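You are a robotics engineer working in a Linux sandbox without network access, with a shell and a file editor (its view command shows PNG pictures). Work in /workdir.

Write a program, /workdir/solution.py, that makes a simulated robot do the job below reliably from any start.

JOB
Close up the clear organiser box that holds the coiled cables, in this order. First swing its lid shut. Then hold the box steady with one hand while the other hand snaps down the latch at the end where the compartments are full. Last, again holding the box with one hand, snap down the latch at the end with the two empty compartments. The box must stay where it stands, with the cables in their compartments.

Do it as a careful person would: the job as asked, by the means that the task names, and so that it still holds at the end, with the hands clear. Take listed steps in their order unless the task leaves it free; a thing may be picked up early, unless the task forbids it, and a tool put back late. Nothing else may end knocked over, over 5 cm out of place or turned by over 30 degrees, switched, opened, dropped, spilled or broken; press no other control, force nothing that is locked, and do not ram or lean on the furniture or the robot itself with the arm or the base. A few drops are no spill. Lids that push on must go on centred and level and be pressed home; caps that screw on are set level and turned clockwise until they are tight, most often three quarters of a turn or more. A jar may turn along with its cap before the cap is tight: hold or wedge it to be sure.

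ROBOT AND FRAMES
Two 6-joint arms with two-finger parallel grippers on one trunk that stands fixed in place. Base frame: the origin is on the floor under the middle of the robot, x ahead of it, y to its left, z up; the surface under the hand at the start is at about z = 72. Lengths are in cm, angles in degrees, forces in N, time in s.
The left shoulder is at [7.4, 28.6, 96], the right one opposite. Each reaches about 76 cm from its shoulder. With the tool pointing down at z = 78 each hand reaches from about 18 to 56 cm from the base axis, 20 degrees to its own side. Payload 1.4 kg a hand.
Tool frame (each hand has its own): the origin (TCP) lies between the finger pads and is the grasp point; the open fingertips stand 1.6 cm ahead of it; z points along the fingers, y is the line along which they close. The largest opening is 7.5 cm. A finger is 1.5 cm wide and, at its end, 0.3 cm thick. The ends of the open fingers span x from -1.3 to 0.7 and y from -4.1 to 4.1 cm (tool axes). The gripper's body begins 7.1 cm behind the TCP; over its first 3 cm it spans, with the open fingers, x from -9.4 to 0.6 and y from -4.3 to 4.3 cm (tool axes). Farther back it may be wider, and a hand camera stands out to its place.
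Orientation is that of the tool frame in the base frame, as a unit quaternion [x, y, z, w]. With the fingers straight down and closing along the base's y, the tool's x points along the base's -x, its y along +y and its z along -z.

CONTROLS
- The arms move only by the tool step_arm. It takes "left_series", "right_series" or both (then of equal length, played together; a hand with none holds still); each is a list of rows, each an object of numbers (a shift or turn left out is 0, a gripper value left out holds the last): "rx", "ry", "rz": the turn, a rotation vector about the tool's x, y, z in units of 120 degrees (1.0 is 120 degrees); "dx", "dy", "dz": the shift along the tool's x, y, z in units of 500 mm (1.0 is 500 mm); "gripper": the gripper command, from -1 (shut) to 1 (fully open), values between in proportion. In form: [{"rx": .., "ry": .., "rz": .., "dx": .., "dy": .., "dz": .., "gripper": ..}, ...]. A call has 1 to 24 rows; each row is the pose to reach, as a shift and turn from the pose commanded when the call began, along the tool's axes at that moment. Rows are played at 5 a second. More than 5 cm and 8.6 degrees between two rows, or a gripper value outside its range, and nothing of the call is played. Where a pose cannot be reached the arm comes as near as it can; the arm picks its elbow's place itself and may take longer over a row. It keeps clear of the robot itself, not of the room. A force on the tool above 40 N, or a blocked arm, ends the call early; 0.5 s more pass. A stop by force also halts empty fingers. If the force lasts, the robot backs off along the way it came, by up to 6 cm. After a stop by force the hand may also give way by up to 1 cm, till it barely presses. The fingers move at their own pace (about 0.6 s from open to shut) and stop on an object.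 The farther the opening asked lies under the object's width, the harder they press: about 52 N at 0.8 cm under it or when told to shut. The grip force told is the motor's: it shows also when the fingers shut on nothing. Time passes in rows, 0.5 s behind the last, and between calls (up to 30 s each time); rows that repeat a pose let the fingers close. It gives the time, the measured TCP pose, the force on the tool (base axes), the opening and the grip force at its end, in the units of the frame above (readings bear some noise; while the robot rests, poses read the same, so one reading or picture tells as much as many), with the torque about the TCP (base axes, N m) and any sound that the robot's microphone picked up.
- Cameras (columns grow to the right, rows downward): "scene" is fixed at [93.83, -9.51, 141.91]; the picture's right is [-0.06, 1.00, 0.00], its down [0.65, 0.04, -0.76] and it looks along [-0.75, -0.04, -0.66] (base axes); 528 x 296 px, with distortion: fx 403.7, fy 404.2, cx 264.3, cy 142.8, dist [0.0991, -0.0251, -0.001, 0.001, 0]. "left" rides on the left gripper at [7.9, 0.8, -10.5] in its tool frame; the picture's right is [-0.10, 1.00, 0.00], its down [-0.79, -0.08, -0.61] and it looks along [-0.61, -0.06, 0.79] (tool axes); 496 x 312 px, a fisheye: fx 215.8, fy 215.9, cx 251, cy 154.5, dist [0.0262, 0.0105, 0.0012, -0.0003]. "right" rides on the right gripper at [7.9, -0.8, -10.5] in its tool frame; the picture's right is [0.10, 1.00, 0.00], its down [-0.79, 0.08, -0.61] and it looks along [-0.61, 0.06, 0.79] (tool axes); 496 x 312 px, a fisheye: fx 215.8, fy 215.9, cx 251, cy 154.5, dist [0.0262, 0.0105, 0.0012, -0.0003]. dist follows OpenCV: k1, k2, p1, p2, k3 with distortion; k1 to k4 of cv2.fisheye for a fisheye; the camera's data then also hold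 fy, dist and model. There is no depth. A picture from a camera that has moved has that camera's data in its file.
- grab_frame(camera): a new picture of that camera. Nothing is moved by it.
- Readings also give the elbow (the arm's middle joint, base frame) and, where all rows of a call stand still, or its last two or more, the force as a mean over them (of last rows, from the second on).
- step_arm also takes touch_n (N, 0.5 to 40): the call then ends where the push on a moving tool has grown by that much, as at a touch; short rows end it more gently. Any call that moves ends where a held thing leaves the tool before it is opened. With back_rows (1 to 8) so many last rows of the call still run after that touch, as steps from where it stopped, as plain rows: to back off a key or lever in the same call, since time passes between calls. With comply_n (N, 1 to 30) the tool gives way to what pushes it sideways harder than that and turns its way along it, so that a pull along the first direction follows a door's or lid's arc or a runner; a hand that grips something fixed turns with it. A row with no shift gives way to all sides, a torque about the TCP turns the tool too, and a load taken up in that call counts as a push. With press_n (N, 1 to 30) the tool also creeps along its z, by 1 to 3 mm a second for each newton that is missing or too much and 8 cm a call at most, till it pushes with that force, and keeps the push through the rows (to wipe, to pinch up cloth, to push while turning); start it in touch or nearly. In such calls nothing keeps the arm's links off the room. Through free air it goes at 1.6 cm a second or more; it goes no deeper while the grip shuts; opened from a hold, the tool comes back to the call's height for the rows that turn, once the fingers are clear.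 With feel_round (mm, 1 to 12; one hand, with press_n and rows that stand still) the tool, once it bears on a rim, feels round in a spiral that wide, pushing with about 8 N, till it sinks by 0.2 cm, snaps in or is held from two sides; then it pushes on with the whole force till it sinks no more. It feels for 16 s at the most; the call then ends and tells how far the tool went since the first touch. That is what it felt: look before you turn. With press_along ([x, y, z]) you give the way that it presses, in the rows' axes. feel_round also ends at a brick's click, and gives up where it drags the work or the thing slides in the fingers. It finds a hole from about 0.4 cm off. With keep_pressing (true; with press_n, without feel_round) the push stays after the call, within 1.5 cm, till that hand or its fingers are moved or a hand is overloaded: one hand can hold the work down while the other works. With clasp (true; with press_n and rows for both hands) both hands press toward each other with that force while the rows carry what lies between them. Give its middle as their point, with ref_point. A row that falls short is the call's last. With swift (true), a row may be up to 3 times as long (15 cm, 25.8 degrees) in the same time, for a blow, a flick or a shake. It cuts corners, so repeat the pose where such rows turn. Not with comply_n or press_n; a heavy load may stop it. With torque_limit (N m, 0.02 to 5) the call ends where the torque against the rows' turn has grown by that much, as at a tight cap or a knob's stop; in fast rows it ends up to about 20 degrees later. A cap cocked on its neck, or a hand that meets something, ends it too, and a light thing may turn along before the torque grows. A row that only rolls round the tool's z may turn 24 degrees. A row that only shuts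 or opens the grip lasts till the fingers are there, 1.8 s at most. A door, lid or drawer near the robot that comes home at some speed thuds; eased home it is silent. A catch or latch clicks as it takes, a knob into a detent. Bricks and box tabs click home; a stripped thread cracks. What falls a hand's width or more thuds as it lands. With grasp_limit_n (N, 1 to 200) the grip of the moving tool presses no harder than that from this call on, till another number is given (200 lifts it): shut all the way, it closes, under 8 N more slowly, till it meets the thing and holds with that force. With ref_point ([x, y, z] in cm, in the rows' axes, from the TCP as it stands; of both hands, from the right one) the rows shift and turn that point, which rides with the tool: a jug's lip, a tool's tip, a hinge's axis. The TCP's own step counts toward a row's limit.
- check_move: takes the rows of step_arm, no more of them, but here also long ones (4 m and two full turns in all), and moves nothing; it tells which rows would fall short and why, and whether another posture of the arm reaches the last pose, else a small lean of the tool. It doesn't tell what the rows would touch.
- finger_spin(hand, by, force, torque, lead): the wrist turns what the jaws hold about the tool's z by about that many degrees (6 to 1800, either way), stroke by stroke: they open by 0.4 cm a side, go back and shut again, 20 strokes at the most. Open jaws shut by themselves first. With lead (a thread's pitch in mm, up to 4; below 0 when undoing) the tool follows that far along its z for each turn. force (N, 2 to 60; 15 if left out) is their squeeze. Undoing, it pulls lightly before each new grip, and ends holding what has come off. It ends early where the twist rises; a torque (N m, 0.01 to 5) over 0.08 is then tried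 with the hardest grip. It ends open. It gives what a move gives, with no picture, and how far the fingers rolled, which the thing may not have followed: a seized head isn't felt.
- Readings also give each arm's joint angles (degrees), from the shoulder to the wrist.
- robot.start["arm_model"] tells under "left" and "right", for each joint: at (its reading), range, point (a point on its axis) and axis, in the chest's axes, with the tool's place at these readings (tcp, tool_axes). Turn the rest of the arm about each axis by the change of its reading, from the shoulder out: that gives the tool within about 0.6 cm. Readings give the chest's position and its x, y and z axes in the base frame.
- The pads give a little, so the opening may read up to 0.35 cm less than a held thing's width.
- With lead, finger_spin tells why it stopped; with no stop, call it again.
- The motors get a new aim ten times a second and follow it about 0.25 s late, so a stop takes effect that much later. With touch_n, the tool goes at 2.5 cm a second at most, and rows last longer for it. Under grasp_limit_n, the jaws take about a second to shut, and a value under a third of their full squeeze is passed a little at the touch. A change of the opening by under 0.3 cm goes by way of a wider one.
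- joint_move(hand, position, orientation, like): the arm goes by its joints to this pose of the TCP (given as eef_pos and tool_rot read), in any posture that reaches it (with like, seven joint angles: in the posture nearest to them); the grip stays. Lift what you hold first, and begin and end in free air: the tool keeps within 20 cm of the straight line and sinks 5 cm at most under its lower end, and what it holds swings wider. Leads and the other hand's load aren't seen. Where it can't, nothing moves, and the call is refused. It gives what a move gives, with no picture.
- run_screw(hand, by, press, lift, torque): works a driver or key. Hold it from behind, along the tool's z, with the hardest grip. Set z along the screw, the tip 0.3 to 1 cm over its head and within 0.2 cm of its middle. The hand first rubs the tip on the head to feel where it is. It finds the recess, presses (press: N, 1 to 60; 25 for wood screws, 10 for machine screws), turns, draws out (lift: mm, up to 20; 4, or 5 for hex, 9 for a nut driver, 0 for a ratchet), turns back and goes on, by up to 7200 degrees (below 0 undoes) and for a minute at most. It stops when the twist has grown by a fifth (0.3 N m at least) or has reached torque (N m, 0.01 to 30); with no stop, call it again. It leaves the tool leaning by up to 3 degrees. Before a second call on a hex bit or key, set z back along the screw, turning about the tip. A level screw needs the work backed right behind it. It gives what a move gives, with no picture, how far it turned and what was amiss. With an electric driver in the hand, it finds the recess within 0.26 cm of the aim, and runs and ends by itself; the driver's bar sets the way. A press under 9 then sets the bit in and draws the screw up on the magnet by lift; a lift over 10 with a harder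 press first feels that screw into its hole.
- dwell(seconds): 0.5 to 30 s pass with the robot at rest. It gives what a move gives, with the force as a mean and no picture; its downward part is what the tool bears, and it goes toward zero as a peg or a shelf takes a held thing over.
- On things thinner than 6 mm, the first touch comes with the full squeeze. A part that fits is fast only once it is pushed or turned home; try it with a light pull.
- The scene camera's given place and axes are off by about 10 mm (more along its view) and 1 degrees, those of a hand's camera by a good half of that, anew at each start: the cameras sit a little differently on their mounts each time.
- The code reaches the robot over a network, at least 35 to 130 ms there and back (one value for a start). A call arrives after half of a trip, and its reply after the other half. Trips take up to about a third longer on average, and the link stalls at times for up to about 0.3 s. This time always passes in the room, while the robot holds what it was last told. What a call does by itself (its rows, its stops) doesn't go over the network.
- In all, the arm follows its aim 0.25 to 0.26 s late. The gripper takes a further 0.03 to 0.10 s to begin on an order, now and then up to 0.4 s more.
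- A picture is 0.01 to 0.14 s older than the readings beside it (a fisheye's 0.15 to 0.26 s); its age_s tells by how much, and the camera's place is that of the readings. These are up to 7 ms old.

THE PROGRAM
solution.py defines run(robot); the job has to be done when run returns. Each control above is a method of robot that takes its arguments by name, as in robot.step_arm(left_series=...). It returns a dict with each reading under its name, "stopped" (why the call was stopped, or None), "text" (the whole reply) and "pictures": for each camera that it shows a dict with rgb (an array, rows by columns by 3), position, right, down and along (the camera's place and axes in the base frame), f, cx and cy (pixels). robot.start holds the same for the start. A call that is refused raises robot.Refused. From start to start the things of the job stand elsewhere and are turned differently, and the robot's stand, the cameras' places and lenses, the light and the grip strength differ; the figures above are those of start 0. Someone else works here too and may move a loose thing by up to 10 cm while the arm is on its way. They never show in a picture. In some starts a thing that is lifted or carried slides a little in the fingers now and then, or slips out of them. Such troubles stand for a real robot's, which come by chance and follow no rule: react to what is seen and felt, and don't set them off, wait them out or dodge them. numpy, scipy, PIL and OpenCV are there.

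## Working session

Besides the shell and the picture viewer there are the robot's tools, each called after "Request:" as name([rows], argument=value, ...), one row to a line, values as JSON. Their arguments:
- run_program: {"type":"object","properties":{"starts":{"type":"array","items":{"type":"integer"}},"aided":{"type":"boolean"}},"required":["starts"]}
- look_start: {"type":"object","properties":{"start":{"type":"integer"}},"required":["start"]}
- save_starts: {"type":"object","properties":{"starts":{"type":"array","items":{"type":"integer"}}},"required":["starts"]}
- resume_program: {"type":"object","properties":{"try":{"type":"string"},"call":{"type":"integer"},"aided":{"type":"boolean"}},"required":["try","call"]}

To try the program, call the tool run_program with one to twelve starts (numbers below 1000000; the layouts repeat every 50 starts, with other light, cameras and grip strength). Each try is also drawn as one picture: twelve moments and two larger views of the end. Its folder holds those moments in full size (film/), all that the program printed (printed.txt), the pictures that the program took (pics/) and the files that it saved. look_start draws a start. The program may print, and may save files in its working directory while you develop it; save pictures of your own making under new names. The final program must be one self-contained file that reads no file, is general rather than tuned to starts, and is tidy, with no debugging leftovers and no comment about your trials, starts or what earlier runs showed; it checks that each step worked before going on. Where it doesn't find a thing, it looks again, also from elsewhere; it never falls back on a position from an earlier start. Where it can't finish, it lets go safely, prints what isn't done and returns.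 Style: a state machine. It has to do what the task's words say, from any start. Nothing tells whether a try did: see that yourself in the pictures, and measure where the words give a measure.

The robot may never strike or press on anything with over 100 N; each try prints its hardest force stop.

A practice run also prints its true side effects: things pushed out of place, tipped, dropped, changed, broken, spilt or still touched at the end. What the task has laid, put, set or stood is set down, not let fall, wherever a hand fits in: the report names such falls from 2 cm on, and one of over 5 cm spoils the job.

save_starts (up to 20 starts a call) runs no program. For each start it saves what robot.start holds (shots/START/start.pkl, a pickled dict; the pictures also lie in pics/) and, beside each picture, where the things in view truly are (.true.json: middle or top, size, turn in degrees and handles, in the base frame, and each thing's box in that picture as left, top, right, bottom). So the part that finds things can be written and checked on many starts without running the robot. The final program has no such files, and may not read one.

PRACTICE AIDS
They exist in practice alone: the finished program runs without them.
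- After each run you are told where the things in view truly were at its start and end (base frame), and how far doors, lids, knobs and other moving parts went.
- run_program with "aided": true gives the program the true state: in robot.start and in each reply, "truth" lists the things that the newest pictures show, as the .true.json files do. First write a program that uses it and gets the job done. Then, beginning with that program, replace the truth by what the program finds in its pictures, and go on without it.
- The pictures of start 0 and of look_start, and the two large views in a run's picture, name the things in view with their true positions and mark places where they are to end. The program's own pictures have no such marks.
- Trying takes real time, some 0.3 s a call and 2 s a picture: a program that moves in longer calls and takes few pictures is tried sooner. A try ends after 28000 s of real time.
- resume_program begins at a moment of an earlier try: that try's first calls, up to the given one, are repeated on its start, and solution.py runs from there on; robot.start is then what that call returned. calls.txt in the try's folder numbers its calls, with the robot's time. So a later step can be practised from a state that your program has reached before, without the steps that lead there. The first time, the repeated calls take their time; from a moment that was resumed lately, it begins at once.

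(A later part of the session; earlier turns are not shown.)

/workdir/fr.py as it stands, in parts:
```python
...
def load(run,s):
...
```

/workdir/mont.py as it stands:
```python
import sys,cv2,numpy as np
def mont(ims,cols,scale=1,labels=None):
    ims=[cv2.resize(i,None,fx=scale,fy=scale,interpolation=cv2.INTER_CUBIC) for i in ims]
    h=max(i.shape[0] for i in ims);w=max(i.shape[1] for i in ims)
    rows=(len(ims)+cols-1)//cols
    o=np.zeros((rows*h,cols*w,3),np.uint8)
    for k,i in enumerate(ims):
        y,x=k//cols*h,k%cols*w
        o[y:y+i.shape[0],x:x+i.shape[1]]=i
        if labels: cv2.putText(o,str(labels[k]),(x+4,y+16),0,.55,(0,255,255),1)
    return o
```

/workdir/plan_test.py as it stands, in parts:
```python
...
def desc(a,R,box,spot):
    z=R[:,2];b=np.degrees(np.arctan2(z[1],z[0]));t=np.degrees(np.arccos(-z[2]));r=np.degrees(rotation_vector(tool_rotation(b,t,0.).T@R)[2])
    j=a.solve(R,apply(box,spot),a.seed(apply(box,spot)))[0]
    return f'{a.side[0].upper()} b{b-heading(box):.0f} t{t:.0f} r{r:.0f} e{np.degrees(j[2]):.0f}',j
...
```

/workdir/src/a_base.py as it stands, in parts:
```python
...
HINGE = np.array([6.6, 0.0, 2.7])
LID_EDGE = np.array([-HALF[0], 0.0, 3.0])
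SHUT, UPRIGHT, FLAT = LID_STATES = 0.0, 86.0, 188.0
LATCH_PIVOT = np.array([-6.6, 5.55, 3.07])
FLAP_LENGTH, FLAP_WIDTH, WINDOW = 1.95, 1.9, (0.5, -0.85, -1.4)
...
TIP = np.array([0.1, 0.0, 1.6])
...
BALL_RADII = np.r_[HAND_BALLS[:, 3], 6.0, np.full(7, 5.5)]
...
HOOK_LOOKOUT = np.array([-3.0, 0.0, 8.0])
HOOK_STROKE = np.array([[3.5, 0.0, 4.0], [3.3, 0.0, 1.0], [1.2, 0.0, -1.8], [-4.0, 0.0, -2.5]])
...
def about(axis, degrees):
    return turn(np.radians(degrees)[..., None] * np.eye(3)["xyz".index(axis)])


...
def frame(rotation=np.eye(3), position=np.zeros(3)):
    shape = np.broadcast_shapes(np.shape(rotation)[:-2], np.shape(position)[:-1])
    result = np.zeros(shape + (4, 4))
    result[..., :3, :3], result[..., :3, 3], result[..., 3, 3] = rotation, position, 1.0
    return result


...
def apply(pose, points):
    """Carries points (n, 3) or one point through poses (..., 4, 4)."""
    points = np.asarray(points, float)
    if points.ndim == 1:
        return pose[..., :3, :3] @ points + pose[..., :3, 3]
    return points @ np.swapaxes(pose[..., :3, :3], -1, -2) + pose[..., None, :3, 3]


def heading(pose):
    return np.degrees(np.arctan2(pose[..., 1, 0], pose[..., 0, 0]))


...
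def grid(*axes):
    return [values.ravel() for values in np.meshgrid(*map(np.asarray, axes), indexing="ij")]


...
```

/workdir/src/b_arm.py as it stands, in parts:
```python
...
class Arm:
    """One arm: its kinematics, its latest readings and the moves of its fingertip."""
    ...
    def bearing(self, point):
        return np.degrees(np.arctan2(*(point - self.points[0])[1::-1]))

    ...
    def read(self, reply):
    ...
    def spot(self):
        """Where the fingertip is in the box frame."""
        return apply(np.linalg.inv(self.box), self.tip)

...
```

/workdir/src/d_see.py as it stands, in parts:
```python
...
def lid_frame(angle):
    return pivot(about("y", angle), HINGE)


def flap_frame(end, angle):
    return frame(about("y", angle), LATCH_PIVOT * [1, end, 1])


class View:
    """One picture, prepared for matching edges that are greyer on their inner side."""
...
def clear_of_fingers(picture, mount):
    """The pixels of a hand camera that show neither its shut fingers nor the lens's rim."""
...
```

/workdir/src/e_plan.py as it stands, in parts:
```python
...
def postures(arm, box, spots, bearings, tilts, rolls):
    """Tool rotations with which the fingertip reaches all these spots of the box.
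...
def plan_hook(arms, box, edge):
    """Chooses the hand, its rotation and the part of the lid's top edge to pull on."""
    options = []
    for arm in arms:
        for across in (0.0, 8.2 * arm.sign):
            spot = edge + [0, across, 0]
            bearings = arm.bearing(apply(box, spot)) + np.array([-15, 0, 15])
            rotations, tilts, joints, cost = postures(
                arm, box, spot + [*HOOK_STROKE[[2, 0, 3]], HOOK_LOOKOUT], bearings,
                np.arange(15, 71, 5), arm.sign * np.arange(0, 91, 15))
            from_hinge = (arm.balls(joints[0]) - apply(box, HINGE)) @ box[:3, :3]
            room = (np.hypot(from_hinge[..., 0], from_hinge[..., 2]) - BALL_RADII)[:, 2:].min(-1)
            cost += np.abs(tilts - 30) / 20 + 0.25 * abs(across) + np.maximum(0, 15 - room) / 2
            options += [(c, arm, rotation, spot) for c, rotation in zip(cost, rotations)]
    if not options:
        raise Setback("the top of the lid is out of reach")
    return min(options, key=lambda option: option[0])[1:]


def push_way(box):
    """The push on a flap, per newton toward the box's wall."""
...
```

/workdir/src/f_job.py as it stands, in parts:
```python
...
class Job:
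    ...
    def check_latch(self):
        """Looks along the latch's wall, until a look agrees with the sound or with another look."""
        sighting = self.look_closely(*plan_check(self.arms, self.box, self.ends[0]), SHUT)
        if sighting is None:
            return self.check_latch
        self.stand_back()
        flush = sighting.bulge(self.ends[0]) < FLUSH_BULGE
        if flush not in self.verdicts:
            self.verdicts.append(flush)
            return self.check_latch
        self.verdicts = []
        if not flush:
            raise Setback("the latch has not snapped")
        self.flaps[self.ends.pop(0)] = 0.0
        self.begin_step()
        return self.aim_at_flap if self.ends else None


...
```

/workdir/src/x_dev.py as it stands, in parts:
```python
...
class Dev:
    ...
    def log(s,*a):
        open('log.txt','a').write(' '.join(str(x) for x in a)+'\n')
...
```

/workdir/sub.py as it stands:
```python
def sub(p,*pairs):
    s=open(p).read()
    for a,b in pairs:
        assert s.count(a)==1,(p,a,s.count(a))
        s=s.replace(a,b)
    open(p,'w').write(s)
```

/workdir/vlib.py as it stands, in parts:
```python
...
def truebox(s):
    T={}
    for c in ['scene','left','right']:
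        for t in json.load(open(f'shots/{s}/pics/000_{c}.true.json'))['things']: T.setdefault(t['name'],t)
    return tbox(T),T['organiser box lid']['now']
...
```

View /workdir/v/a.png

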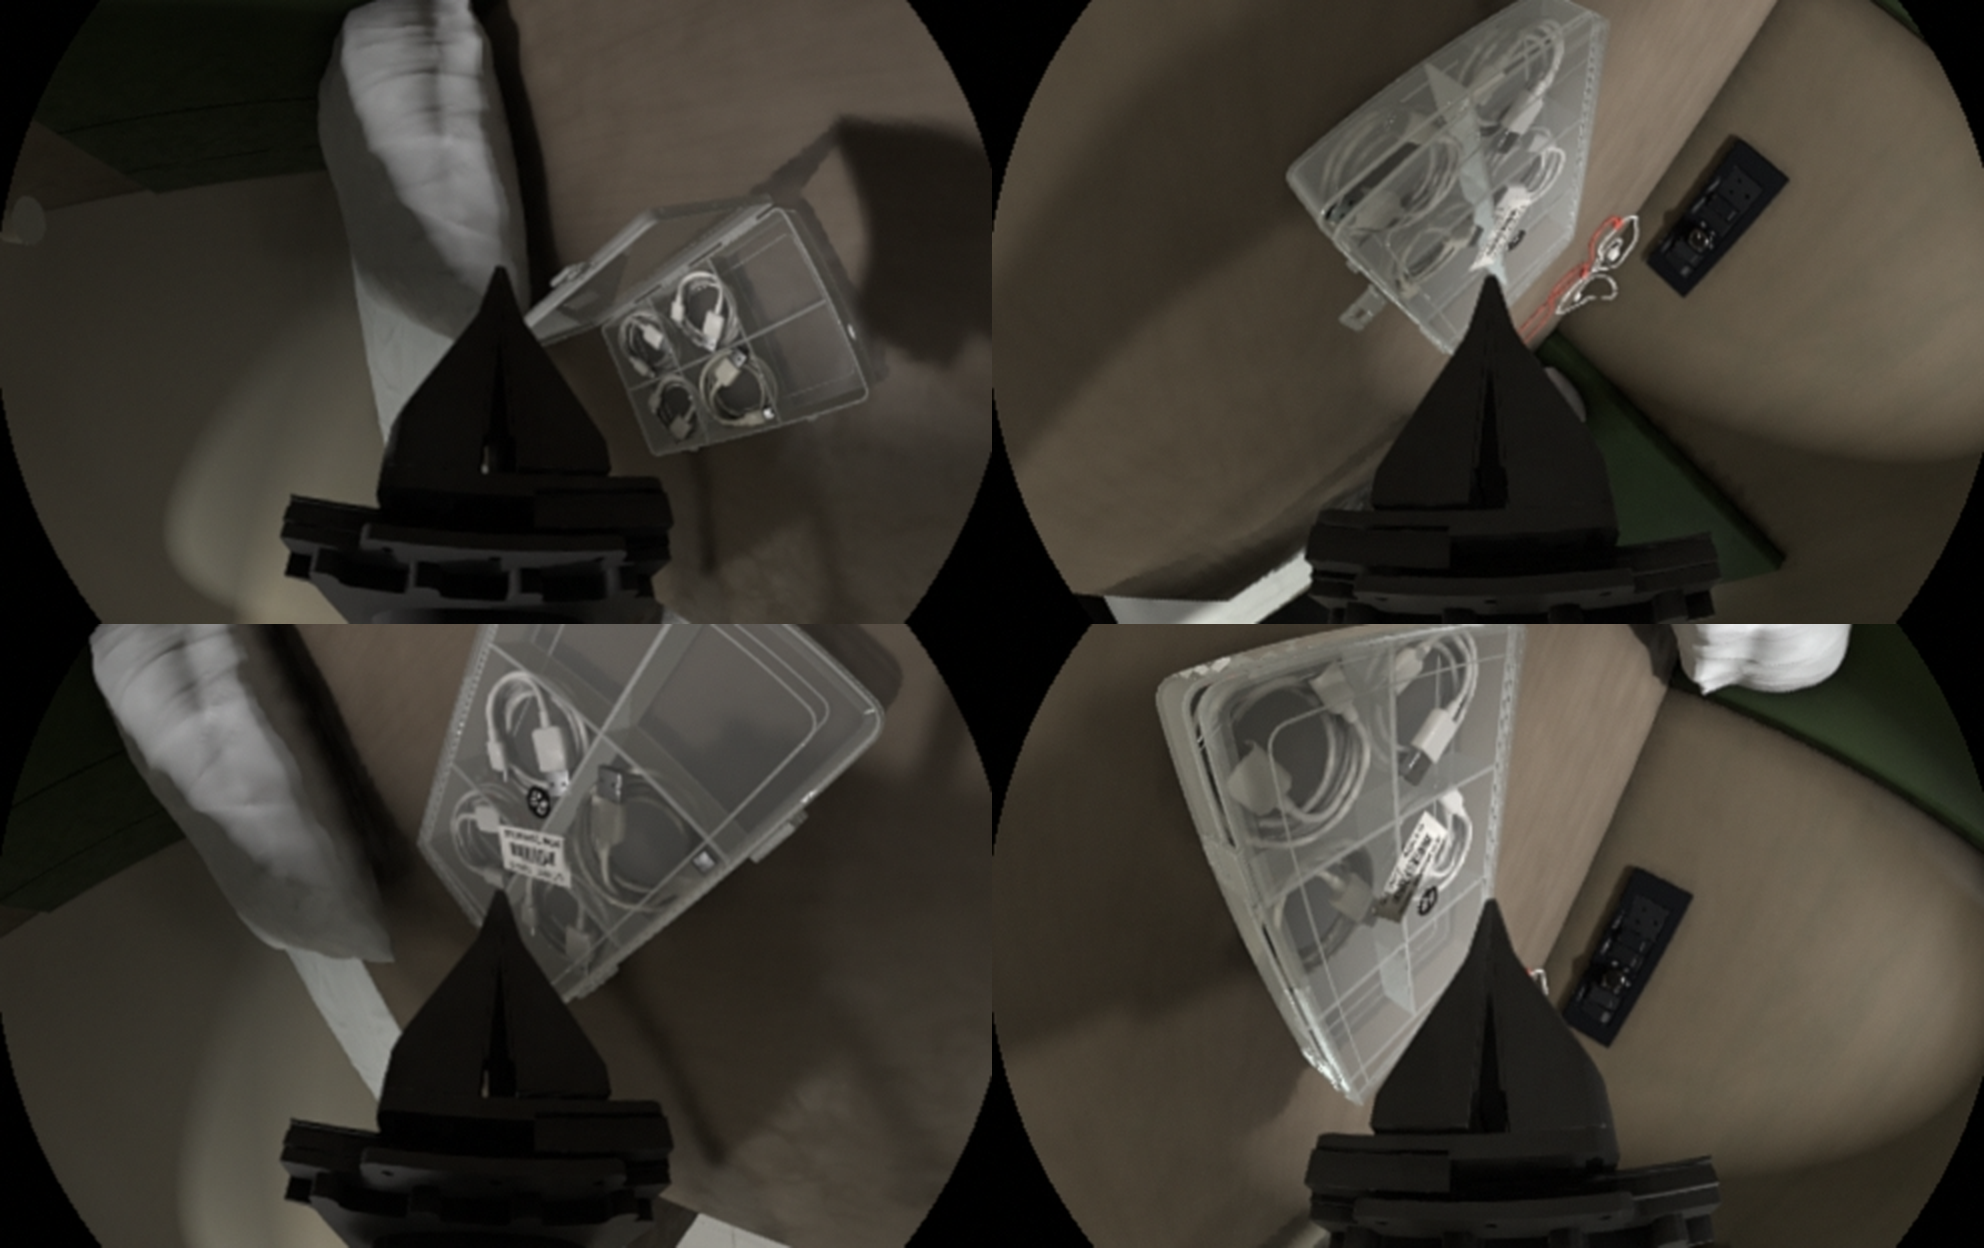

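```bash
cd /workdir && cat plan_test.py; cat src/b_arm.py; grep -l "click" runs/0[34]*/log.txt | head -0; for f in runs/0[2-4]*_start*/log.txt; do awk -v F=$f '/== shut_lid/{if(c)print F,c; exit} /heard/{c=c" "$0}' $f; done | sed 's/  */ /g' | grep click | head -20
```

```text
from vlib import *
for f in('b_arm','e_plan'): exec(open(f'src/{f}.py').read())
import multiprocessing as mp
np.set_printoptions(precision=1)
def desc(a,R,box,spot):
    z=R[:,2];b=np.degrees(np.arctan2(z[1],z[0]));t=np.degrees(np.arccos(-z[2]));r=np.degrees(rotation_vector(tool_rotation(b,t,0.).T@R)[2])
    j=a.solve(R,apply(box,spot),a.seed(apply(box,spot)))[0]
    return f'{a.side[0].upper()} b{b-heading(box):.0f} t{t:.0f} r{r:.0f} e{np.degrees(j[2]):.0f}',j
def one(s,shift=(0,0,0)):
    if ',' in s: x,y,h=map(float,s.split(','));box=frame(about('z',h),[x,y,72]);s0=0
    else: box,_=truebox(s);s0=s
    st=pickle.load(open(f'shots/{s0}/start.pkl','rb'));R=types.SimpleNamespace(start=st)
    L,Rr=Arm(R,'left'),Arm(R,'right');t0=time.time()
    for a in(L,Rr):p=st['pictures'][a.side];a.eye=View(p,free=clear_of_fingers(p,a.mount))
    o=f'{s} {box[0,3]:.0f},{box[1,3]:.0f},{heading(box):.0f} '
    try:a,r,spot=plan_hook([L,Rr],box,apply(lid_frame(UPRIGHT),LID_EDGE));o+=f'{desc(a,r,box,spot+HOOK_STROKE[0])[0]} v{spot[1]:.0f}'
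    except Setback as e:o+=str(e)
    for e in(1,-1):
        try:
            sn,r1,r2,hold=plan_latch([L,Rr],box,e);ho=L if sn is Rr else Rr
            d1,j1=desc(sn,r1,box,level_with(ON_FLAP,e*5.55));d2,j2=desc(ho,r2,box,hold)
            c1=sn.balls(j1);c2=ho.balls(j2);ra=BALL_RADII;gap=(cdist(c1,c2)-ra-ra[:,None]).min()
            F=ho.hold_force(j2,box)
            o+=f' | {d1} / {d2} ({hold[0]:.0f},{hold[1]*e:.0f}) F{F:.0f} g{F/np.hypot(1,(5.55-hold[1]*e)/6):.0f} gap{gap:.0f}'
            sn,r,sp=plan_check([L,Rr],box,e);c=apply(np.linalg.inv(box)@frame(r,apply(box,sp)-r@TIP)@sn.mount,np.zeros(3));o+=f' {sn.side[0]}{c[0]:.1f}'
        except Setback as e_:o+=' | '+str(e_)
    return o+' %.0fs'%(time.time()-t0)
if __name__=='__main__':
    with mp.Pool(2) as p:
        for r in p.imap(one,sys.argv[1:]):print(r)

# -------------------------------------------------------------------------------- arms

class Arm:
    """One arm: its kinematics, its latest readings and the moves of its fingertip."""

    JOINTS = [0, 1, 3, 4, 5, 6]

    def __init__(self, robot, side):
        self.robot, self.side, self.sign = robot, side, SIDES[side]
        start = robot.start
        model = start["arm_model"][side]
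        chest = frame(np.transpose(start["chest axes"]), start["chest position"])
        self.zero = np.radians(model["at"])[self.JOINTS]
        self.limits = np.radians(model["range"])[self.JOINTS].T
        self.points = apply(chest, model["point"])[self.JOINTS]
        axes = np.array(model["axis"])[self.JOINTS] @ chest[:3, :3].T
        self.axes = axes / np.linalg.norm(axes, axis=1, keepdims=True)
        self.twists = np.zeros((6, 4, 4))
        self.twists[:, :3, :3] = np.cross(np.eye(3), self.axes[:, None])
        self.twists[:, :3, 3] = np.cross(self.points, self.axes)
        self.twists_squared = self.twists @ self.twists
        tool_axes = Rotation.from_matrix(np.transpose(model["tool_axes"])).as_matrix()
        self.zero_pose = chest @ frame(tool_axes, model["tcp"])
        self.read(start)
        self.aim = self.joints
        self.rotation = self.pose[:3, :3]
        self.mount = np.linalg.inv(self.pose) @ camera_pose(start["pictures"][side])
        self.partner, self.clicks, self.tried = None, 0, []
        self.at_box, self.way_out = False, []
        self.eye, self.box, self.skew = None, None, np.eye(3)

    def chain(self, joints):
        """The tool pose, and each joint's point and axis, for joint angles (..., 6)."""
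        angles = (joints - self.zero)[..., None, None]
        sines, versines = np.sin(angles), 1 - np.cos(angles)
        links = np.eye(4) + sines * self.twists + versines * self.twists_squared
        for i in range(1, 6):
            links[..., i, :, :] = links[..., i - 1, :, :] @ links[..., i, :, :]
        points = (links[..., :3, :3] @ self.points[..., None])[..., 0] + links[..., :3, 3]
        axes = (links[..., :3, :3] @ self.axes[..., None])[..., 0]
        return links[..., 5, :, :] @ self.zero_pose, points, axes

    def solve(self, rotation, tip, seed):
        """Joint angles that put the fingertip there, and whether they do."""
        goal = frame(rotation, tip)
        joints = np.broadcast_to(seed, goal.shape[:-2] + (6,))
        for _ in range(40):
            pose, points, axes = self.chain(joints)
            here = apply(pose, TIP)
            twist = np.cross(pose[..., :3, :3], goal[..., :3, :3], axis=-2).sum(-1) / 2
            error = np.concatenate([goal[..., :3, 3] - here, 20 * twist], -1)
            miss = np.linalg.norm(error, axis=-1)
            if miss.max() < 0.005:
                break
            effect = np.concatenate([np.cross(axes, here[..., None, :] - points), 20 * axes], -1)
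            normal = effect @ np.swapaxes(effect, -1, -2) + np.eye(6)
            step = np.linalg.solve(normal, effect @ error[..., None])[..., 0]
            step *= 0.4 / np.maximum(0.4, np.abs(step).max(-1, keepdims=True))
            joints = np.clip(joints + step, *self.limits)
        return joints, miss < 0.05

    def seed(self, tip):
        """An elbow-up posture that points at the given place."""
        swing = (self.bearing(tip) - self.bearing(self.points[3])) * self.axes[0, 2]
        return np.r_[self.zero[0] + np.radians(swing), np.radians([30, 70, 60, 90, 0])]

    def bearing(self, point):
        return np.degrees(np.arctan2(*(point - self.points[0])[1::-1]))

    def balls(self, joints):
        """The centres of balls that enclose the hand and the arm."""
        pose, points, _ = self.chain(joints)
        _, shoulder, elbow, wrist, knuckle, _ = np.split(points, 6, axis=-2)
        forearm = wrist + (elbow - wrist) * np.linspace(0, 1, 5)[:, None]
        upper_arm = elbow + (shoulder - elbow) * np.array([[0.25], [0.5]])
        return np.concatenate([apply(pose, HAND_BALLS[:, :3]), knuckle, forearm, upper_arm], -2)

    def deflection(self, joints, force):
        """How far the joints must be told beyond their place for the tip to exert that force."""
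        pose, points, axes = self.chain(joints)
        levers = np.cross(axes, apply(pose, TIP)[..., None, :] - points) / 100
        return levers @ force / STIFFNESS

    def read(self, reply):
        side = self.side
        rotation = Rotation.from_quat(reply[f"{side}_tool_rot"]).as_matrix()
        self.pose = frame(rotation, reply[f"{side}_eef_pos"])
        self.tip = apply(self.pose, TIP)
        self.opening = reply[f"{side}_gripper_width"]
        angles = np.radians(reply[f"{side}_joint angles"])[self.JOINTS]
        self.joints, _ = self.solve(rotation, self.tip, angles)

    def command(self, control, **arguments):
        """Runs a control and reads both arms. A move that falls short is a setback."""
        reply = getattr(self.robot, control)(**arguments)
        self.read(reply)
        self.partner.read(reply)
        self.clicks += reply["text"].count("click")
        if reply["stopped"]:
            self.aim, self.partner.aim = self.joints, self.partner.joints
            raise Setback(f"the {self.side} arm was stopped: {reply['stopped']}")
        if "out of reach" in reply["text"]:
            self.aim = self.joints
            raise Setback(f"the {self.side} arm fell short of a pose")

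    def rows(self, path, **grip):
        """The rows that take the arm through these joint angles."""
        steps = np.linalg.inv(self.chain(self.aim)[0]) @ self.chain(np.array(path))[0]
        turns = np.degrees(rotation_vector(steps[:, :3, :3])) / 120
        values = np.c_[turns, steps[:, :3, 3] / 50].tolist()
        self.aim = path[-1]
        names = ("rx", "ry", "rz", "dx", "dy", "dz")
        return {f"{self.side}_series": [dict(zip(names, row), **grip) for row in values]}

    def play(self, path, **grip):
        for first in range(0, len(path), 24):
            self.command("step_arm", **self.rows(path[first:first + 24], **grip))

    def set_fingers(self, value):
        self.play([self.aim] * 7, gripper=value)

    def travel(self, rotation, tip):
        """Swings through free air to a new posture."""
        joints, reachable = self.solve(rotation, tip, self.seed(tip))
        if not reachable:
            raise Setback(f"the {self.side} arm cannot reach its next posture")
        self.command("joint_move", hand=self.side, position=(tip - rotation @ TIP).tolist(),
                     orientation=Rotation.from_matrix(rotation).as_quat().tolist(),
                     like=np.insert(np.degrees(joints), 2, 0.0).tolist())
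        self.aim, self.rotation = joints, rotation

    def on_own_side(self, tip, bearing, tilt):
        return tool_rotation(self.sign * bearing, tilt, 0), np.multiply(tip, [1, self.sign, 1])

    def park(self, place):
        self.travel(*self.on_own_side(*place))

    def come_near(self, box, rotation, spot, lid, flaps):
        """Goes to a spot above the box and finds the box from there."""
        self.tried.append(rotation)
        self.box, self.at_box = box, True
        self.travel(rotation, apply(box, spot))
        return self.locate(lid, flaps, FIRST_LOOK)

    def glide(self, tip, stride=1.5):
        """Moves the fingertip along a straight line, leading each joint by its friction lag."""
        count = int(np.ceil(np.linalg.norm(tip - self.tip) / stride + 1e-6))
        line = np.linspace(self.tip, tip, count + 1)[1:]
        path, _ = self.solve(self.rotation, line, self.joints)
        if path[-1, 2] < min(np.radians(STRETCHED), self.joints[2] - 0.1):
            raise Setback(f"the {self.side} arm would have to stretch too far")
        path = path + FRICTION_LAG * np.tanh((path[-1] - self.joints) / np.radians(0.2))
        self.play(np.clip([*path, path[-1]], *self.limits))

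    def reach(self, spot, stride, tolerance):
        """Glides to a spot of the box and corrects by the readings. Gives the miss that is left."""
        goal = tip = apply(self.box, spot)
        for _ in range(4):
            self.glide(goal, stride)
            miss = np.linalg.norm(tip - self.tip)
            if miss < tolerance or miss > 1.5:
                break
            goal = goal + 0.4 * (tip - self.tip)
        return miss

    def place(self, spot, stride=1.5, tolerance=0.15):
        miss = self.reach(spot, stride, tolerance)
        if miss > max(tolerance, 0.6):
            raise Setback(f"the {self.side} fingertip stays {miss:.1f} cm off its place")

    def feel_for(self, spot):
        """Touches the lid or the bench at a spot, and sets self.box to the height that is felt.

        The last of the way slants as the joints yield, so that the touch does not drag the box.
        """
        goal = apply(self.box, spot)
        yielded = apply(self.chain(self.loaded(goal, UP))[0], TIP) - goal
        slant = yielded / yielded[2] - UP
        for height in np.arange(2.2, -3.0, -0.4):
            self.glide(goal + height * UP + min(height, 0.8) * slant)
            found = self.tip[2] - goal[2]
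            if found > height + 0.7 and height < 0.7:
                self.box = frame(position=found * UP) @ self.box
                self.glide(self.tip + UP + 0.3 * slant)
                return
        raise Setback(f"the {self.side} fingertip feels nothing under it")

    def spot(self):
        """Where the fingertip is in the box frame."""
        return apply(np.linalg.inv(self.box), self.tip)

    def ease(self, *goals):
        """Takes the commanded joint angles of this arm, or of both, to goals in small steps."""
        moves = list(zip((self, self.partner), goals))
        count = 1 + int(max(np.abs(goal - arm.aim).max() for arm, goal in moves) / 0.026)
        rows = {}
        for arm, goal in moves:
            rows.update(arm.rows([*np.linspace(arm.aim, goal, count + 1)[1:], goal]))
        self.command("step_arm", **rows)

    def loaded(self, tip, force):
        """The command under which the joints' spring exerts a force (N) at that place."""
        joints, _ = self.solve(self.rotation, tip, self.joints)
        return np.clip(joints + self.deflection(joints, force), *self.limits)

    def hold_force(self, joints, box):
        """The braced downward force that a posture affords before its command lies too far off."""
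        loaded = joints + self.deflection(joints, -UP - BRACE * box[:3, 0])
        give = np.linalg.norm((self.chain(loaded)[0] - self.chain(joints)[0])[:3, 3])
        return min(HOLD_FORCE, MAX_GIVE / give)

    def exerted(self):
        """The fingertip's force as the joints' deflection shows it."""
        per_newton = np.transpose([self.deflection(self.joints, axis) for axis in np.eye(3)])
        return np.linalg.lstsq(per_newton / FRICTION_LAG[:, None],
                               (self.aim - self.joints) / FRICTION_LAG, rcond=None)[0]

    def withdraw(self):
        """Leaves the box by the way noted. A swing to rest that fails will begin farther out."""
        while self.way_out:
            self.glide(self.tip + self.way_out.pop(0), 2.5)
        if self.at_box:
            self.way_out = [np.array([0.0, 4.0 * self.sign, 4.0])]
            self.park(REST)
            self.at_box, self.way_out = False, []

    def picture(self):
        self.command("dwell", seconds=0.5)
        return self.robot.grab_frame(camera=self.side)["pictures"][self.side]

    def calibrate(self):
        """Finds from the open fingers how the hand's camera sits, then shuts them."""
        self.set_fingers(1.0)
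        pictures = [self.picture()]
        self.park(LOOKOUTS[0])
        pictures.append(self.picture())
        self.mount = find_mount(pictures, self.mount, self.opening)
        self.set_fingers(-1.0)
        self.eye = View(pictures[0], free=clear_of_fingers(pictures[0], self.mount))

    def view(self):
        """A picture, leaving out what the hand's own fingers or the other arm hide."""
        picture, camera, partner = self.picture(), self.pose @ self.mount, self.partner
        free = np.uint8(self.eye.free)
        centres = apply(np.linalg.inv(camera), partner.balls(partner.joints))
        sizes = picture["f"] * np.arctan(BALL_RADII / np.linalg.norm(centres, axis=1))
        for (column, row), size, depth in zip(project(picture, centres), sizes, centres[:, 2]):
            if depth > 0:
                cv2.circle(free, (round(column), round(row)), round(size), 0, -1)
        return View(picture, camera, free > 0)

    def locate(self, lid, flaps, spreads):
        """Finds the box from the fingertip, so that errors of the arm's readings drop out.

        self.box is where the box lies in terms of these readings; self.skew is how far the
        hand truly stands turned from them.
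        """
        view = self.view()
        guess = pivot(self.skew, self.tip) @ self.box
        sighting = best_sighting(view, guess, self.tip, spreads, lid, flaps)
        skew = sighting.pose[:3, :3] @ self.box[:3, :3].T
        box = pivot(skew.T, self.tip) @ sighting.pose
        if sighting.quality < GOOD_FIT or np.linalg.norm((box - self.box)[:3, 3]) > 7.0:
            raise Setback(f"the {self.side} hand does not see the box where it was")
        self.skew, self.box = skew, box
        return sighting
runs/041_start319/log.txt step_arm 48.9 None ['heard: click, click']
```

```bash
cd /workdir && cat vlib.py | head -30; cat > hook_test.py <<'E'
from plan_test import *
# finger surface points in the tool frame
def hand_pts():
    secs=[(1.6,0.55,0.0,0.27),(1.05,0.55,-0.95,0.35),(-1.2,0.55,-2.4,0.75),(-3.0,0.55,-3.6,1.5),(-4.5,0.55,-4.5,2.18),(-7.1,0.6,-6,2.4),(-7.11,0.6,-9.4,4.3),(-10,0.6,-9.4,4.3)]
    P=[]
    for (z0,a0,b0,h0),(z1,a1,b1,h1) in zip(secs,secs[1:]):
        for t in np.linspace(0,1,6):
            z,a,b,h=[p+(q-p)*t for p,q in((z0,z1),(a0,a1),(b0,b1),(h0,h1))]
            for x in np.linspace(a,b,7):
                for y in(-h,h):P.append([x,y,z])
            for y in np.linspace(-h,h,4):P+=[[a,y,z],[b,y,z]]
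    return np.array(P)
HP=hand_pts()
def flap_pts(lid=86.):
    y,z=grid(np.linspace(-.95,.95,3),np.linspace(0,-1.95,4));p=np.c_[0*y,y,z]
    return np.concatenate([apply(lid_frame(lid)@flap_frame(e,88.),p) for e in(1,-1)])
def clear(box,r,spot):
    inb=box[:3,:3].T@r;F=flap_pts();m=99
    for t in np.linspace(0,1,9):
        for a,b in ((0,1),(1,2)):
            s=spot+HOOK_STROKE[a]*(1-t)+HOOK_STROKE[b]*t
            m=min(m,cdist((HP-TIP)@inb.T+s,F).min())
    return m
def arms(s0):
    st=pickle.load(open(f'shots/{s0}/start.pkl','rb'));R=types.SimpleNamespace(start=st)
    L,Rr=Arm(R,'left'),Arm(R,'right')
    for a in(L,Rr):p=st['pictures'][a.side];a.eye=View(p,free=clear_of_fingers(p,a.mount))
    return L,Rr
def one(s):
    if ',' in s: x,y,h=map(float,s.split(','));box=frame(about('z',h),[x,y,72]);s0=0
    else: box,_=truebox(s);s0=s
    o=f'{s} {box[0,3]:.0f},{box[1,3]:.0f},{heading(box):.0f} '
    try:a,r,spot=plan_hook(arms(s0),box,apply(lid_frame(UPRIGHT),LID_EDGE));o+=f'{desc(a,r,box,spot+HOOK_STROKE[0])[0]} v{spot[1]:.1f} clear {clear(box,r,spot):.1f}'
    except Setback as e:o+=str(e)
    return o
if __name__=='__main__':
    with mp.Pool(2) as p:
        for r in p.imap(one,sys.argv[1:]):print(r)
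E
export OMP_NUM_THREADS=1 OPENBLAS_NUM_THREADS=1; time python hook_test.py $(seq 0 39) 69.18,-3.65,-15.1 68,-3,-15
```

```text
import pickle,json,sys,time,types,glob
for f in('a_base','c_cam','d_see'): exec(open(f'/workdir/src/{f}.py').read())
from mont import mont
np.set_printoptions(precision=2,suppress=True,linewidth=200)
def truebox(s):
    T={}
    for c in ['scene','left','right']:
        for t in json.load(open(f'shots/{s}/pics/000_{c}.true.json'))['things']: T.setdefault(t['name'],t)
    return tbox(T),T['organiser box lid']['now']
def tbox(T):
    b=T['clear organiser box'];return frame(about('z',b['yaw']+90.),[*b['centre'][:2],72])@frame(position=[.24,0,0])
def draw(view,parts,scale=3,crop=True,half=None):
    im=view.picture['rgb'][:,:,::-1].astype(float);pts=np.concatenate([project(view.picture,apply(p,e.points)) for e,p in parts])
    c=np.clip((pts.min(0)+pts.max(0))/2,0,[495,311]).astype(int);h=half or 80
    im=cv2.copyMakeBorder(im,h,h,h,h,0)[c[1]:c[1]+2*h,c[0]:c[0]+2*h]
    im=(255*np.clip(im/np.percentile(im,99.5),0,1)**.9).astype(np.uint8);im=cv2.resize(im,None,fx=scale,fy=scale,interpolation=cv2.INTER_CUBIC)
    for k,(e,p) in enumerate(parts):
        for q in project(view.picture,apply(p,e.points)):
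            cv2.circle(im,tuple(np.round(((q-c+h+.5)*scale-.5)*4).astype(int).tolist()),4,[(0,0,255),(0,200,0),(255,0,0),(255,0,255)][k%4],-1,cv2.LINE_AA,2)
    return im
def snaps(pat):
    for f in sorted(glob.glob(pat)):
        d=pickle.load(open(f,'rb'))
        if 'pose' in d: d['name']=f.split('/')[1][-7:]+f.split('snap')[1][:-4];yield d
def ang(d,k):return d['truth'].get(k,{}).get('now',88.)
def mounts(run):
    M={}
    for d in snaps(run+'/snap_*open.pkl'):
        m=find_mount([d['pic']],np.linalg.inv(d['pose'][d['cam']])@camera_pose(d['pic']),7.5);M[d['cam']]=m,clear_of_fingers(d['pic'],m)
    return M
0 47,-15,-15 R b31 t30 r-90 e88 v0.0 clear 2.5
1 48,16,-15 L b-3 t30 r90 e82 v0.0 clear 1.3
2 59,3,-15 L b-26 t50 r90 e59 v0.0 clear 2.4
3 54,2,-15 R b45 t45 r-90 e64 v0.0 clear 1.0
4 51,6,-15 L b-12 t35 r90 e62 v0.0 clear 1.7
5 46,11,-15 L b-9 t30 r90 e82 v0.0 clear 1.4
6 49,7,-15 L b-11 t30 r90 e63 v0.0 clear 1.5
7 41,9,-15 R b57 t30 r-90 e69 v0.0 clear 0.8
8 46,11,-15 L b-9 t30 r90 e82 v0.0 clear 1.4
9 46,-10,-15 R b38 t30 r-90 e87 v0.0 clear 2.1
10 53,-4,-15 R b40 t35 r-90 e59 v0.0 clear 1.8
11 50,7,-15 L b-26 t30 r90 e64 v0.0 clear 2.2
12 45,12,-15 L b-9 t30 r90 e87 v0.0 clear 1.4
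13 48,-7,-15 R b39 t30 r-90 e75 v0.0 clear 2.0
14 54,-4,30 L b-60 t40 r90 e61 v0.0 clear 0.2
15 55,0,30 L b-56 t40 r90 e65 v0.0 clear 0.4
16 62,1,-15 R b41 t60 r-90 e56 v0.0 clear 0.8
17 61,-4,-15 R b37 t50 r-90 e56 v0.0 clear 1.5
18 54,-9,-15 R b35 t35 r-90 e66 v0.0 clear 2.1
19 68,-4,-15 R b29 t60 r-75 e58 v-8.2 clear 0.7
20 62,-0,-15 R b39 t60 r-90 e62 v0.0 clear 0.9
21 56,1,-15 R b43 t45 r-90 e61 v0.0 clear 1.2
22 49,8,-15 L b-11 t30 r90 e64 v0.0 clear 1.5
23 54,-1,-15 R b42 t40 r-90 e63 v0.0 clear 1.4
24 60,-3,-15 R b38 t50 r-90 e59 v0.0 clear 1.3
25 57,-5,-15 R b37 t45 r-90 e64 v0.0 clear 1.6
26 56,1,-15 R b43 t45 r-90 e61 v0.0 clear 1.2
27 49,-7,-15 R b39 t30 r-90 e74 v0.0 clear 2.0
28 50,6,-15 L b-27 t30 r90 e60 v0.0 clear 2.3
29 59,-2,-15 R b39 t50 r-90 e62 v0.0 clear 1.3
30 59,4,-15 L b-10 t55 r90 e64 v0.0 clear 2.1
31 44,6,-15 R b54 t30 r-90 e66 v0.0 clear 1.1
32 49,15,-15 L b-4 t30 r90 e77 v0.0 clear 1.3
33 51,-4,-15 R b56 t30 r-90 e62 v0.0 clear 0.9
34 46,-10,-15 R b38 t30 r-90 e87 v0.0 clear 2.1
35 52,5,-15 L b-27 t35 r90 e63 v0.0 clear 2.5
36 56,1,-15 R b43 t45 r-90 e59 v0.0 clear 1.2
37 60,4,-15 L b-10 t55 r90 e61 v0.0 clear 2.1
38 50,-12,-15 R b33 t30 r-90 e76 v0.0 clear 2.4
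39 52,-3,-15 R b41 t35 r-90 e63 v0.0 clear 1.7
69.18,-3.65,-15.1 69,-4,-15 R b29 t65 r-90 e61 v-8.2 clear 0.7
68,-3,-15 68,-3,-15 R b30 t60 r-90 e59 v-8.2 clear 0.6
real	0m21.718s
user	0m26.388s
sys	0m0.777s
```

```bash
cd /workdir && python - <<'E'
import glob,re,collections
C=collections.Counter()
for f in sorted(glob.glob('runs/0[2-4]*_start*/log.txt')):
    clicks=0;prev=None
    L=open(f).read().split('\n')
    for l in L:
        if 'heard' in l: clicks+=l.count('click')
        if l.startswith('== shut_lid'):clicks=0
        m=re.match(r'== check_latch \S+ (\[.*?\]).*(\{.*\})',l)
        if m:
            fl=eval(m.group(2));n=sum(v==0 for v in fl.values())
            if n>(prev or 0):
                C[clicks]+=1
                if clicks!=2:print(f,clicks,m.group(1),fl)
                clicks=0
            prev=n
print(C)
E
```

```text
runs/020_start17/log.txt 1 [-0.0, 0.0, 16.0] {1: 0.0, -1: 0.0}
runs/030_start37/log.txt 4 [2.5, 16.0, 87.9] {-1: 88.0, 1: 0.0}
runs/030_start37/log.txt 4 [2.5, 16.0, 16.0] {1: 0.0, -1: 0.0}
runs/033_start119/log.txt 3 [-0.0, 0.0, 101.0] {-1: 88.0, 1: 0.0}
runs/034_start169/log.txt 3 [-0.0, 0.0, 75.0] {-1: 88.0, 1: 0.0}
runs/037_start260/log.txt 3 [-0.0, 0.0, 88.0] {-1: 88.0, 1: 0.0}
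runs/041_start319/log.txt 0 [3.4, -0.0, -0.0] {1: 0.0, -1: 0.0}
Counter({2: 111, 3: 3, 4: 2, 1: 1, 0: 1})
```

```bash
cd /workdir && python - <<'E'
import glob,re,collections
R=[]
for f in sorted(glob.glob('runs/0[34]*_start*/log.txt')):
    L=open(f).read().split('\n');last=None;n=0
    for l in L:
        if l.startswith('   see'):last=l
        if l.startswith('== shut_lid') and last:
            m=re.match(r'== shut_lid \S+ (\[.*?\]) d\[(.*?)\] (\S+) p(.*)',l)
            t=re.search(r'tilt (\d+)',last);v=re.search(r'vs true (\[.*?\])',last)
            if m:R.append((int(t.group(1)),f[5:-8],m.group(1),m.group(2).split(),m.group(3),m.group(4),v.group(1)))
for r in sorted(R):
    if r[0]>=45 or max(abs(float(x)) for x in r[3])>0.15 or not r[2].startswith(('[-0','[0')):print(*r)
print(len(R))
E
```

```text
30 030_start56 [86.3, 88.0, None] ['0.', '0.'] 0 0,0,0 [ 2.   -0.46  0.06]
30 036_start55 [86.2, 88.0, None] ['0.', '0.'] 0 0,0,0 [ 1.58 -0.65  0.95]
30 037_start256 [86.3, 88.0, None] ['0.', '0.'] 0 0,0,0 [ 2.05 -0.02  0.46]
40 034_start53 [86.3, 88.0, None] ['0.', '0.'] 0 0,0,0 [ 0.73 -0.18  0.74]
40 034_start65 [-0.0, 88.0, None] ['0.07', '-0.27'] 0 0,-6,-3 [-0.29 -0.88  0.71]
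40 034_start65 [86.4, 88.0, None] ['-0.', '0.'] 0 0,0,0 [-0.39 -1.6   0.97]
40 035_start115 [-0.0, 88.0, None] ['-0.01', '-0.22'] 0 -1,-5,-2 [-0.39  0.24  0.63]
40 037_start264 [-0.0, 88.0, None] ['-0.01', '-0.22'] 0 0,-4,-2 [-0.73 -0.15  1.18]
45 034_start53 [-0.0, 88.0, 88.0] ['0.', '0.'] 0 -1,0,-1 [-0.2  -1.12 -0.75]
45 037_start252 [86.3, 88.0, None] ['0.', '0.'] 0 0,0,0 [ 0.63  0.12 -0.16]
45 037_start253 [-0.0, 88.0, None] ['0.', '0.'] 0 0,0,0 [ 0.76 -0.72  1.2 ]
45 037_start275 [-0.0, None, 88.0] ['0.', '0.'] 0 0,0,0 [0.22 2.15 2.4 ]
50 034_start116 [86.5, None, None] ['0.', '0.'] 0 0,0,0 [-0.76  0.66  0.1 ]
50 038_start237 [86.4, 88.0, None] ['0.', '0.'] 0 0,0,0 [ 0.48 -0.25  1.14]
50 041_start437 [86.4, 88.0, 88.0] ['0.', '0.'] 0 0,0,0 [ 0.96 -0.37  0.65]
50 041_start437 [86.4, 88.0, None] ['0.', '0.'] 0 0,0,0 [ 0.93 -0.33  0.66]
55 030_start37 [2.5, 88.0, None] ['0.', '0.'] 0 0,0,0 [ 1.14 -0.42  0.61]
55 034_start169 [-0.0, None, 75.1] ['0.62', '0.39'] 3 -1,-1,0 [0.05 0.85 1.16]
55 037_start252 [-0.0, 88.0, None] ['0.', '0.'] 0 0,0,-1 [ 1.42  0.79 -0.32]
55 037_start280 [-0.0, 88.0, None] ['0.', '0.'] 0 0,0,0 [ 1.62 -0.11  0.97]
55 038_start237 [2.5, 88.0, None] ['0.', '0.'] 0 0,0,0 [1.67 0.02 1.05]
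55 039_start287 [1.4, 88.0, 88.0] ['0.', '0.'] 0 0,0,0 [ 0.99 -0.51  0.62]
55 039_start287 [86.4, 88.0, 88.0] ['0.', '0.'] 0 0,0,0 [ 0.93 -0.58  0.61]
55 039_start287 [86.4, 88.0, 88.0] ['0.', '0.'] 0 0,0,0 [ 1.05 -0.48  0.61]
55 039_start287 [86.4, 88.0, None] ['0.', '0.'] 0 0,0,0 [ 1.11 -0.49  0.53]
55 039_start337 [2.5, 88.0, 88.0] ['0.', '0.'] 0 0,0,0 [ 0.8  -0.4   0.62]
55 039_start337 [86.4, 88.0, 88.0] ['0.', '0.'] 0 0,0,0 [ 0.92 -0.42  0.66]
55 039_start337 [86.4, 88.0, 88.0] ['0.', '0.'] 0 0,0,0 [ 0.94 -0.43  0.58]
55 039_start337 [86.4, 88.0, None] ['0.', '0.'] 0 0,0,0 [ 1.02 -0.38  0.54]
55 040_start287 [-0.0, 88.0, 88.0] ['0.32', '-0.01'] 1 0,-1,0 [ 1.02 -0.54  0.66]
55 040_start287 [86.4, 88.0, None] ['0.', '0.'] 0 0,0,0 [ 0.96 -0.49  0.62]
55 040_start287 [87.2, 88.0, 88.0] ['0.32', '-0.01'] 1 0,-1,0 [ 1.04 -0.49  0.64]
55 040_start337 [2.5, 88.0, 88.0] ['-0.32', '0.01'] -1 -1,-1,-1 [ 1.29 -0.57  0.99]
55 040_start337 [86.4, 88.0, None] ['0.', '0.'] 0 0,0,0 [ 1.08 -0.42  0.57]
55 041_start387 [-0.0, 88.0, 88.0] ['1.43', '0.08'] 2 1,-5,-3 [ 0.83 -0.16  1.06]
55 041_start387 [86.4, 88.0, None] ['0.', '0.'] 0 0,0,0 [ 0.82 -0.13  1.11]
55 041_start387 [89.3, 88.0, 88.0] ['1.43', '0.08'] 2 1,-4,-3 [ 1.01 -0.17  1.05]
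55 041_start437 [-0.0, 88.0, 88.0] ['0.', '0.'] 0 0,0,0 [1.38 0.17 0.89]
55 041_start437 [86.4, 88.0, None] ['0.', '0.'] 0 0,0,0 [1.43 0.21 0.89]
55 041_start487 [-0.0, 88.0, 88.0] ['0.', '0.'] 0 0,0,0 [ 1.14 -0.66  0.34]
55 041_start487 [86.4, 88.0, None] ['0.', '0.'] 0 0,0,0 [ 1.09 -0.62  0.41]
55 041_start487 [86.5, 88.0, 88.0] ['0.', '0.'] 0 0,0,0 [ 1.14 -0.64  0.39]
60 033_start119 [64.3, None, 100.8] ['0.17', '0.15'] 1 -1,0,0 [0.65 0.54 1.89]
60 033_start119 [91.4, None, 87.9] ['0.', '0.'] 0 0,0,0 [0.49 0.84 0.57]
60 034_start116 [-0.0, 88.0, None] ['0.', '0.'] 0 0,0,-4 [ 0.56  0.52 -0.15]
60 034_start169 [86.2, None, 88.0] ['0.', '0.'] 0 0,0,0 [-1.25  0.61  0.77]
60 034_start70 [-0.0, None, 89.2] ['0.22', '-0.04'] 1 0,0,1 [ 1.68  0.68 -0.26]
60 035_start166 [49.5, None, 98.8] ['0.22', '-0.04'] 1 0,0,-12 [0.97 0.45 0.54]
60 036_start219 [-0.0, None, None] ['0.75', '0.32'] 3 2,1,2 [0.71 0.87 1.25]
60 036_start219 [86.2, None, None] ['0.', '0.'] 0 0,0,0 [ 0.86  1.51 -0.44]
60 038_start269 [-0.0, None, 99.7] ['0.91', '0.46'] 3 0,1,2 [0.48 0.44 0.87]
60 038_start269 [86.2, None, 88.0] ['0.', '0.'] 0 0,0,0 [0.1  0.33 1.97]
65 030_start69 [-0.0, None, 88.0] ['0.', '0.'] 0 0,0,0 [0.11 0.38 1.97]
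65 038_start266 [-0.0, 88.0, None] ['0.', '0.'] 0 0,0,-4 [-0.16  0.14 -0.26]
65 041_start319 [3.4, None, -0.0] ['0.8', '0.12'] 3 0,0,0 [0.41 1.19 0.85]
72
```

```bash
cd /workdir && cp -r src src_c9 && python - <<'E'
from sub import sub
sub('src/e_plan.py',
('''    """Chooses the hand, its rotation and the part of the lid's top edge to pull on."""
    options = []
    for arm in arms:
        for across in (0.0, 8.2 * arm.sign):
            spot = edge + [0, across, 0]
            bearings = arm.bearing(apply(box, spot)) + np.array([-15, 0, 15])
            rotations, tilts, joints, cost = postures(
                arm, box, spot + [*HOOK_STROKE[[2, 0, 3]], HOOK_LOOKOUT], bearings,
                np.arange(15, 71, 5), arm.sign * np.arange(0, 91, 15))
            from_hinge = (arm.balls(joints[0]) - apply(box, HINGE)) @ box[:3, :3]
            room = (np.hypot(from_hinge[..., 0], from_hinge[..., 2]) - BALL_RADII)[:, 2:].min(-1)
            cost += np.abs(tilts - 30) / 20 + 0.25 * abs(across) + np.maximum(0, 15 - room) / 2
            options += [(c, arm, rotation, spot) for c, rotation in zip(cost, rotations)]
''','''    """Chooses the hand, its rotation and the part of the lid's top edge to pull on.

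    The hand must keep off the flaps: one that is folded too early props the lid open.
    """
    flaps = edge + [[0.0, end * LATCH_PIVOT[1], FLAP_LENGTH / 2] for end in (1, -1)]
    options = []
    for arm, across in product(arms, (-2.0, -1.0, 0.0, 9.0)):
        spot = edge + [0, across * arm.sign, 0]
        bearings = arm.bearing(apply(box, spot)) + np.array([-15, 0, 15])
        rotations, tilts, joints, cost = postures(
            arm, box, spot + [*HOOK_STROKE[[2, 0, 3]], HOOK_LOOKOUT], bearings,
            np.arange(15, 71, 5), arm.sign * np.arange(0, 91, 15))
        balls = apply(np.linalg.inv(box), arm.balls(joints[0]))
        room = (np.linalg.norm((balls - HINGE)[..., ::2], axis=-1) - BALL_RADII)[:, 2:].min(-1)
        gap = (np.linalg.norm(balls - flaps[:, None, None], axis=-1) - BALL_RADII).min((0, 2))
        cost += np.abs(tilts - 30) / 20 + 0.25 * abs(across)
        cost += np.maximum(0, 15 - room) / 2 + np.maximum(0, 3 - gap)
        options += [(c, arm, rotation, spot) for c, rotation in zip(cost, rotations)]
'''))
sub('src/f_job.py',('        if not flush:\n','        if not (flush and self.clicks()):\n'))
E
export OMP_NUM_THREADS=1 OPENBLAS_NUM_THREADS=1; time python hook_test.py $(seq 0 39) 69.18,-3.65,-15.1 68,-3,-15 66,0,-15 66,0,30 62,-8,30 62,8,30
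```

```text
0 47,-15,-15 R b31 t30 r-90 e88 v0.0 clear 2.5
1 48,16,-15 L b-18 t30 r90 e85 v0.0 clear 1.8
2 59,3,-15 L b-26 t50 r90 e59 v0.0 clear 2.4
3 54,2,-15 R b45 t45 r-90 e64 v0.0 clear 1.0
4 51,6,-15 L b-27 t35 r90 e67 v0.0 clear 2.5
5 46,11,-15 L b-24 t30 r90 e85 v0.0 clear 2.1
6 49,7,-15 L b-26 t30 r90 e67 v0.0 clear 2.2
7 41,9,-15 R b57 t30 r-75 e63 v0.0 clear 1.2
8 46,11,-15 L b-24 t30 r90 e85 v0.0 clear 2.1
9 46,-10,-15 R b38 t30 r-90 e87 v0.0 clear 2.1
10 53,-4,-15 R b40 t35 r-90 e59 v0.0 clear 1.8
11 50,7,-15 L b-26 t30 r90 e64 v0.0 clear 2.2
12 45,12,-15 L b-24 t30 r90 e90 v0.0 clear 2.1
13 48,-7,-15 R b39 t30 r-90 e75 v0.0 clear 2.0
14 54,-4,30 L b-45 t45 r90 e62 v0.0 clear 1.0
15 55,0,30 L b-57 t40 r90 e60 v-1.0 clear 1.0
16 62,1,-15 R b41 t60 r-90 e56 v0.0 clear 0.8
17 61,-4,-15 R b37 t50 r-90 e56 v0.0 clear 1.5
18 54,-9,-15 R b35 t35 r-90 e66 v0.0 clear 2.1
19 68,-4,-15 R b44 t55 r-90 e59 v-9.0 clear 1.9
20 62,-0,-15 R b39 t60 r-90 e62 v0.0 clear 0.9
21 56,1,-15 R b43 t45 r-90 e61 v0.0 clear 1.2
22 49,8,-15 L b-26 t30 r90 e69 v0.0 clear 2.2
23 54,-1,-15 R b42 t40 r-90 e63 v0.0 clear 1.4
24 60,-3,-15 R b38 t50 r-90 e59 v0.0 clear 1.3
25 57,-5,-15 R b37 t45 r-90 e64 v0.0 clear 1.6
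26 56,1,-15 R b43 t45 r-90 e61 v0.0 clear 1.2
27 49,-7,-15 R b39 t30 r-90 e74 v0.0 clear 2.0
28 50,6,-15 L b-27 t35 r90 e71 v0.0 clear 2.5
29 59,-2,-15 R b39 t50 r-90 e62 v0.0 clear 1.3
30 59,4,-15 L b-25 t50 r90 e58 v0.0 clear 2.4
31 44,6,-15 R b54 t30 r-90 e66 v0.0 clear 1.1
32 49,15,-15 L b-19 t30 r90 e81 v0.0 clear 1.8
33 51,-4,-15 R b56 t30 r-90 e62 v0.0 clear 0.9
34 46,-10,-15 R b38 t30 r-90 e87 v0.0 clear 2.1
35 52,5,-15 L b-27 t35 r90 e63 v0.0 clear 2.5
36 56,1,-15 R b43 t45 r-90 e59 v0.0 clear 1.2
37 60,4,-15 L b-25 t55 r90 e65 v0.0 clear 2.3
38 50,-12,-15 R b33 t30 r-90 e76 v0.0 clear 2.4
39 52,-3,-15 R b41 t35 r-90 e63 v0.0 clear 1.7
69.18,-3.65,-15.1 69,-4,-15 R b44 t60 r-90 e59 v-9.0 clear 2.0
68,-3,-15 68,-3,-15 R b29 t60 r-90 e61 v-9.0 clear 1.4
66,0,-15 66,0,-15 R b32 t55 r-90 e59 v-9.0 clear 1.4
66,0,30 66,0,30 L b-63 t45 r90 e60 v9.0 clear 2.3
62,-8,30 62,-8,30 R b7 t55 r-90 e62 v0.0 clear 1.9
62,8,30 62,8,30 L b-47 t50 r75 e60 v0.0 clear 1.0
real	0m29.981s
user	0m54.746s
sys	0m0.825s
```

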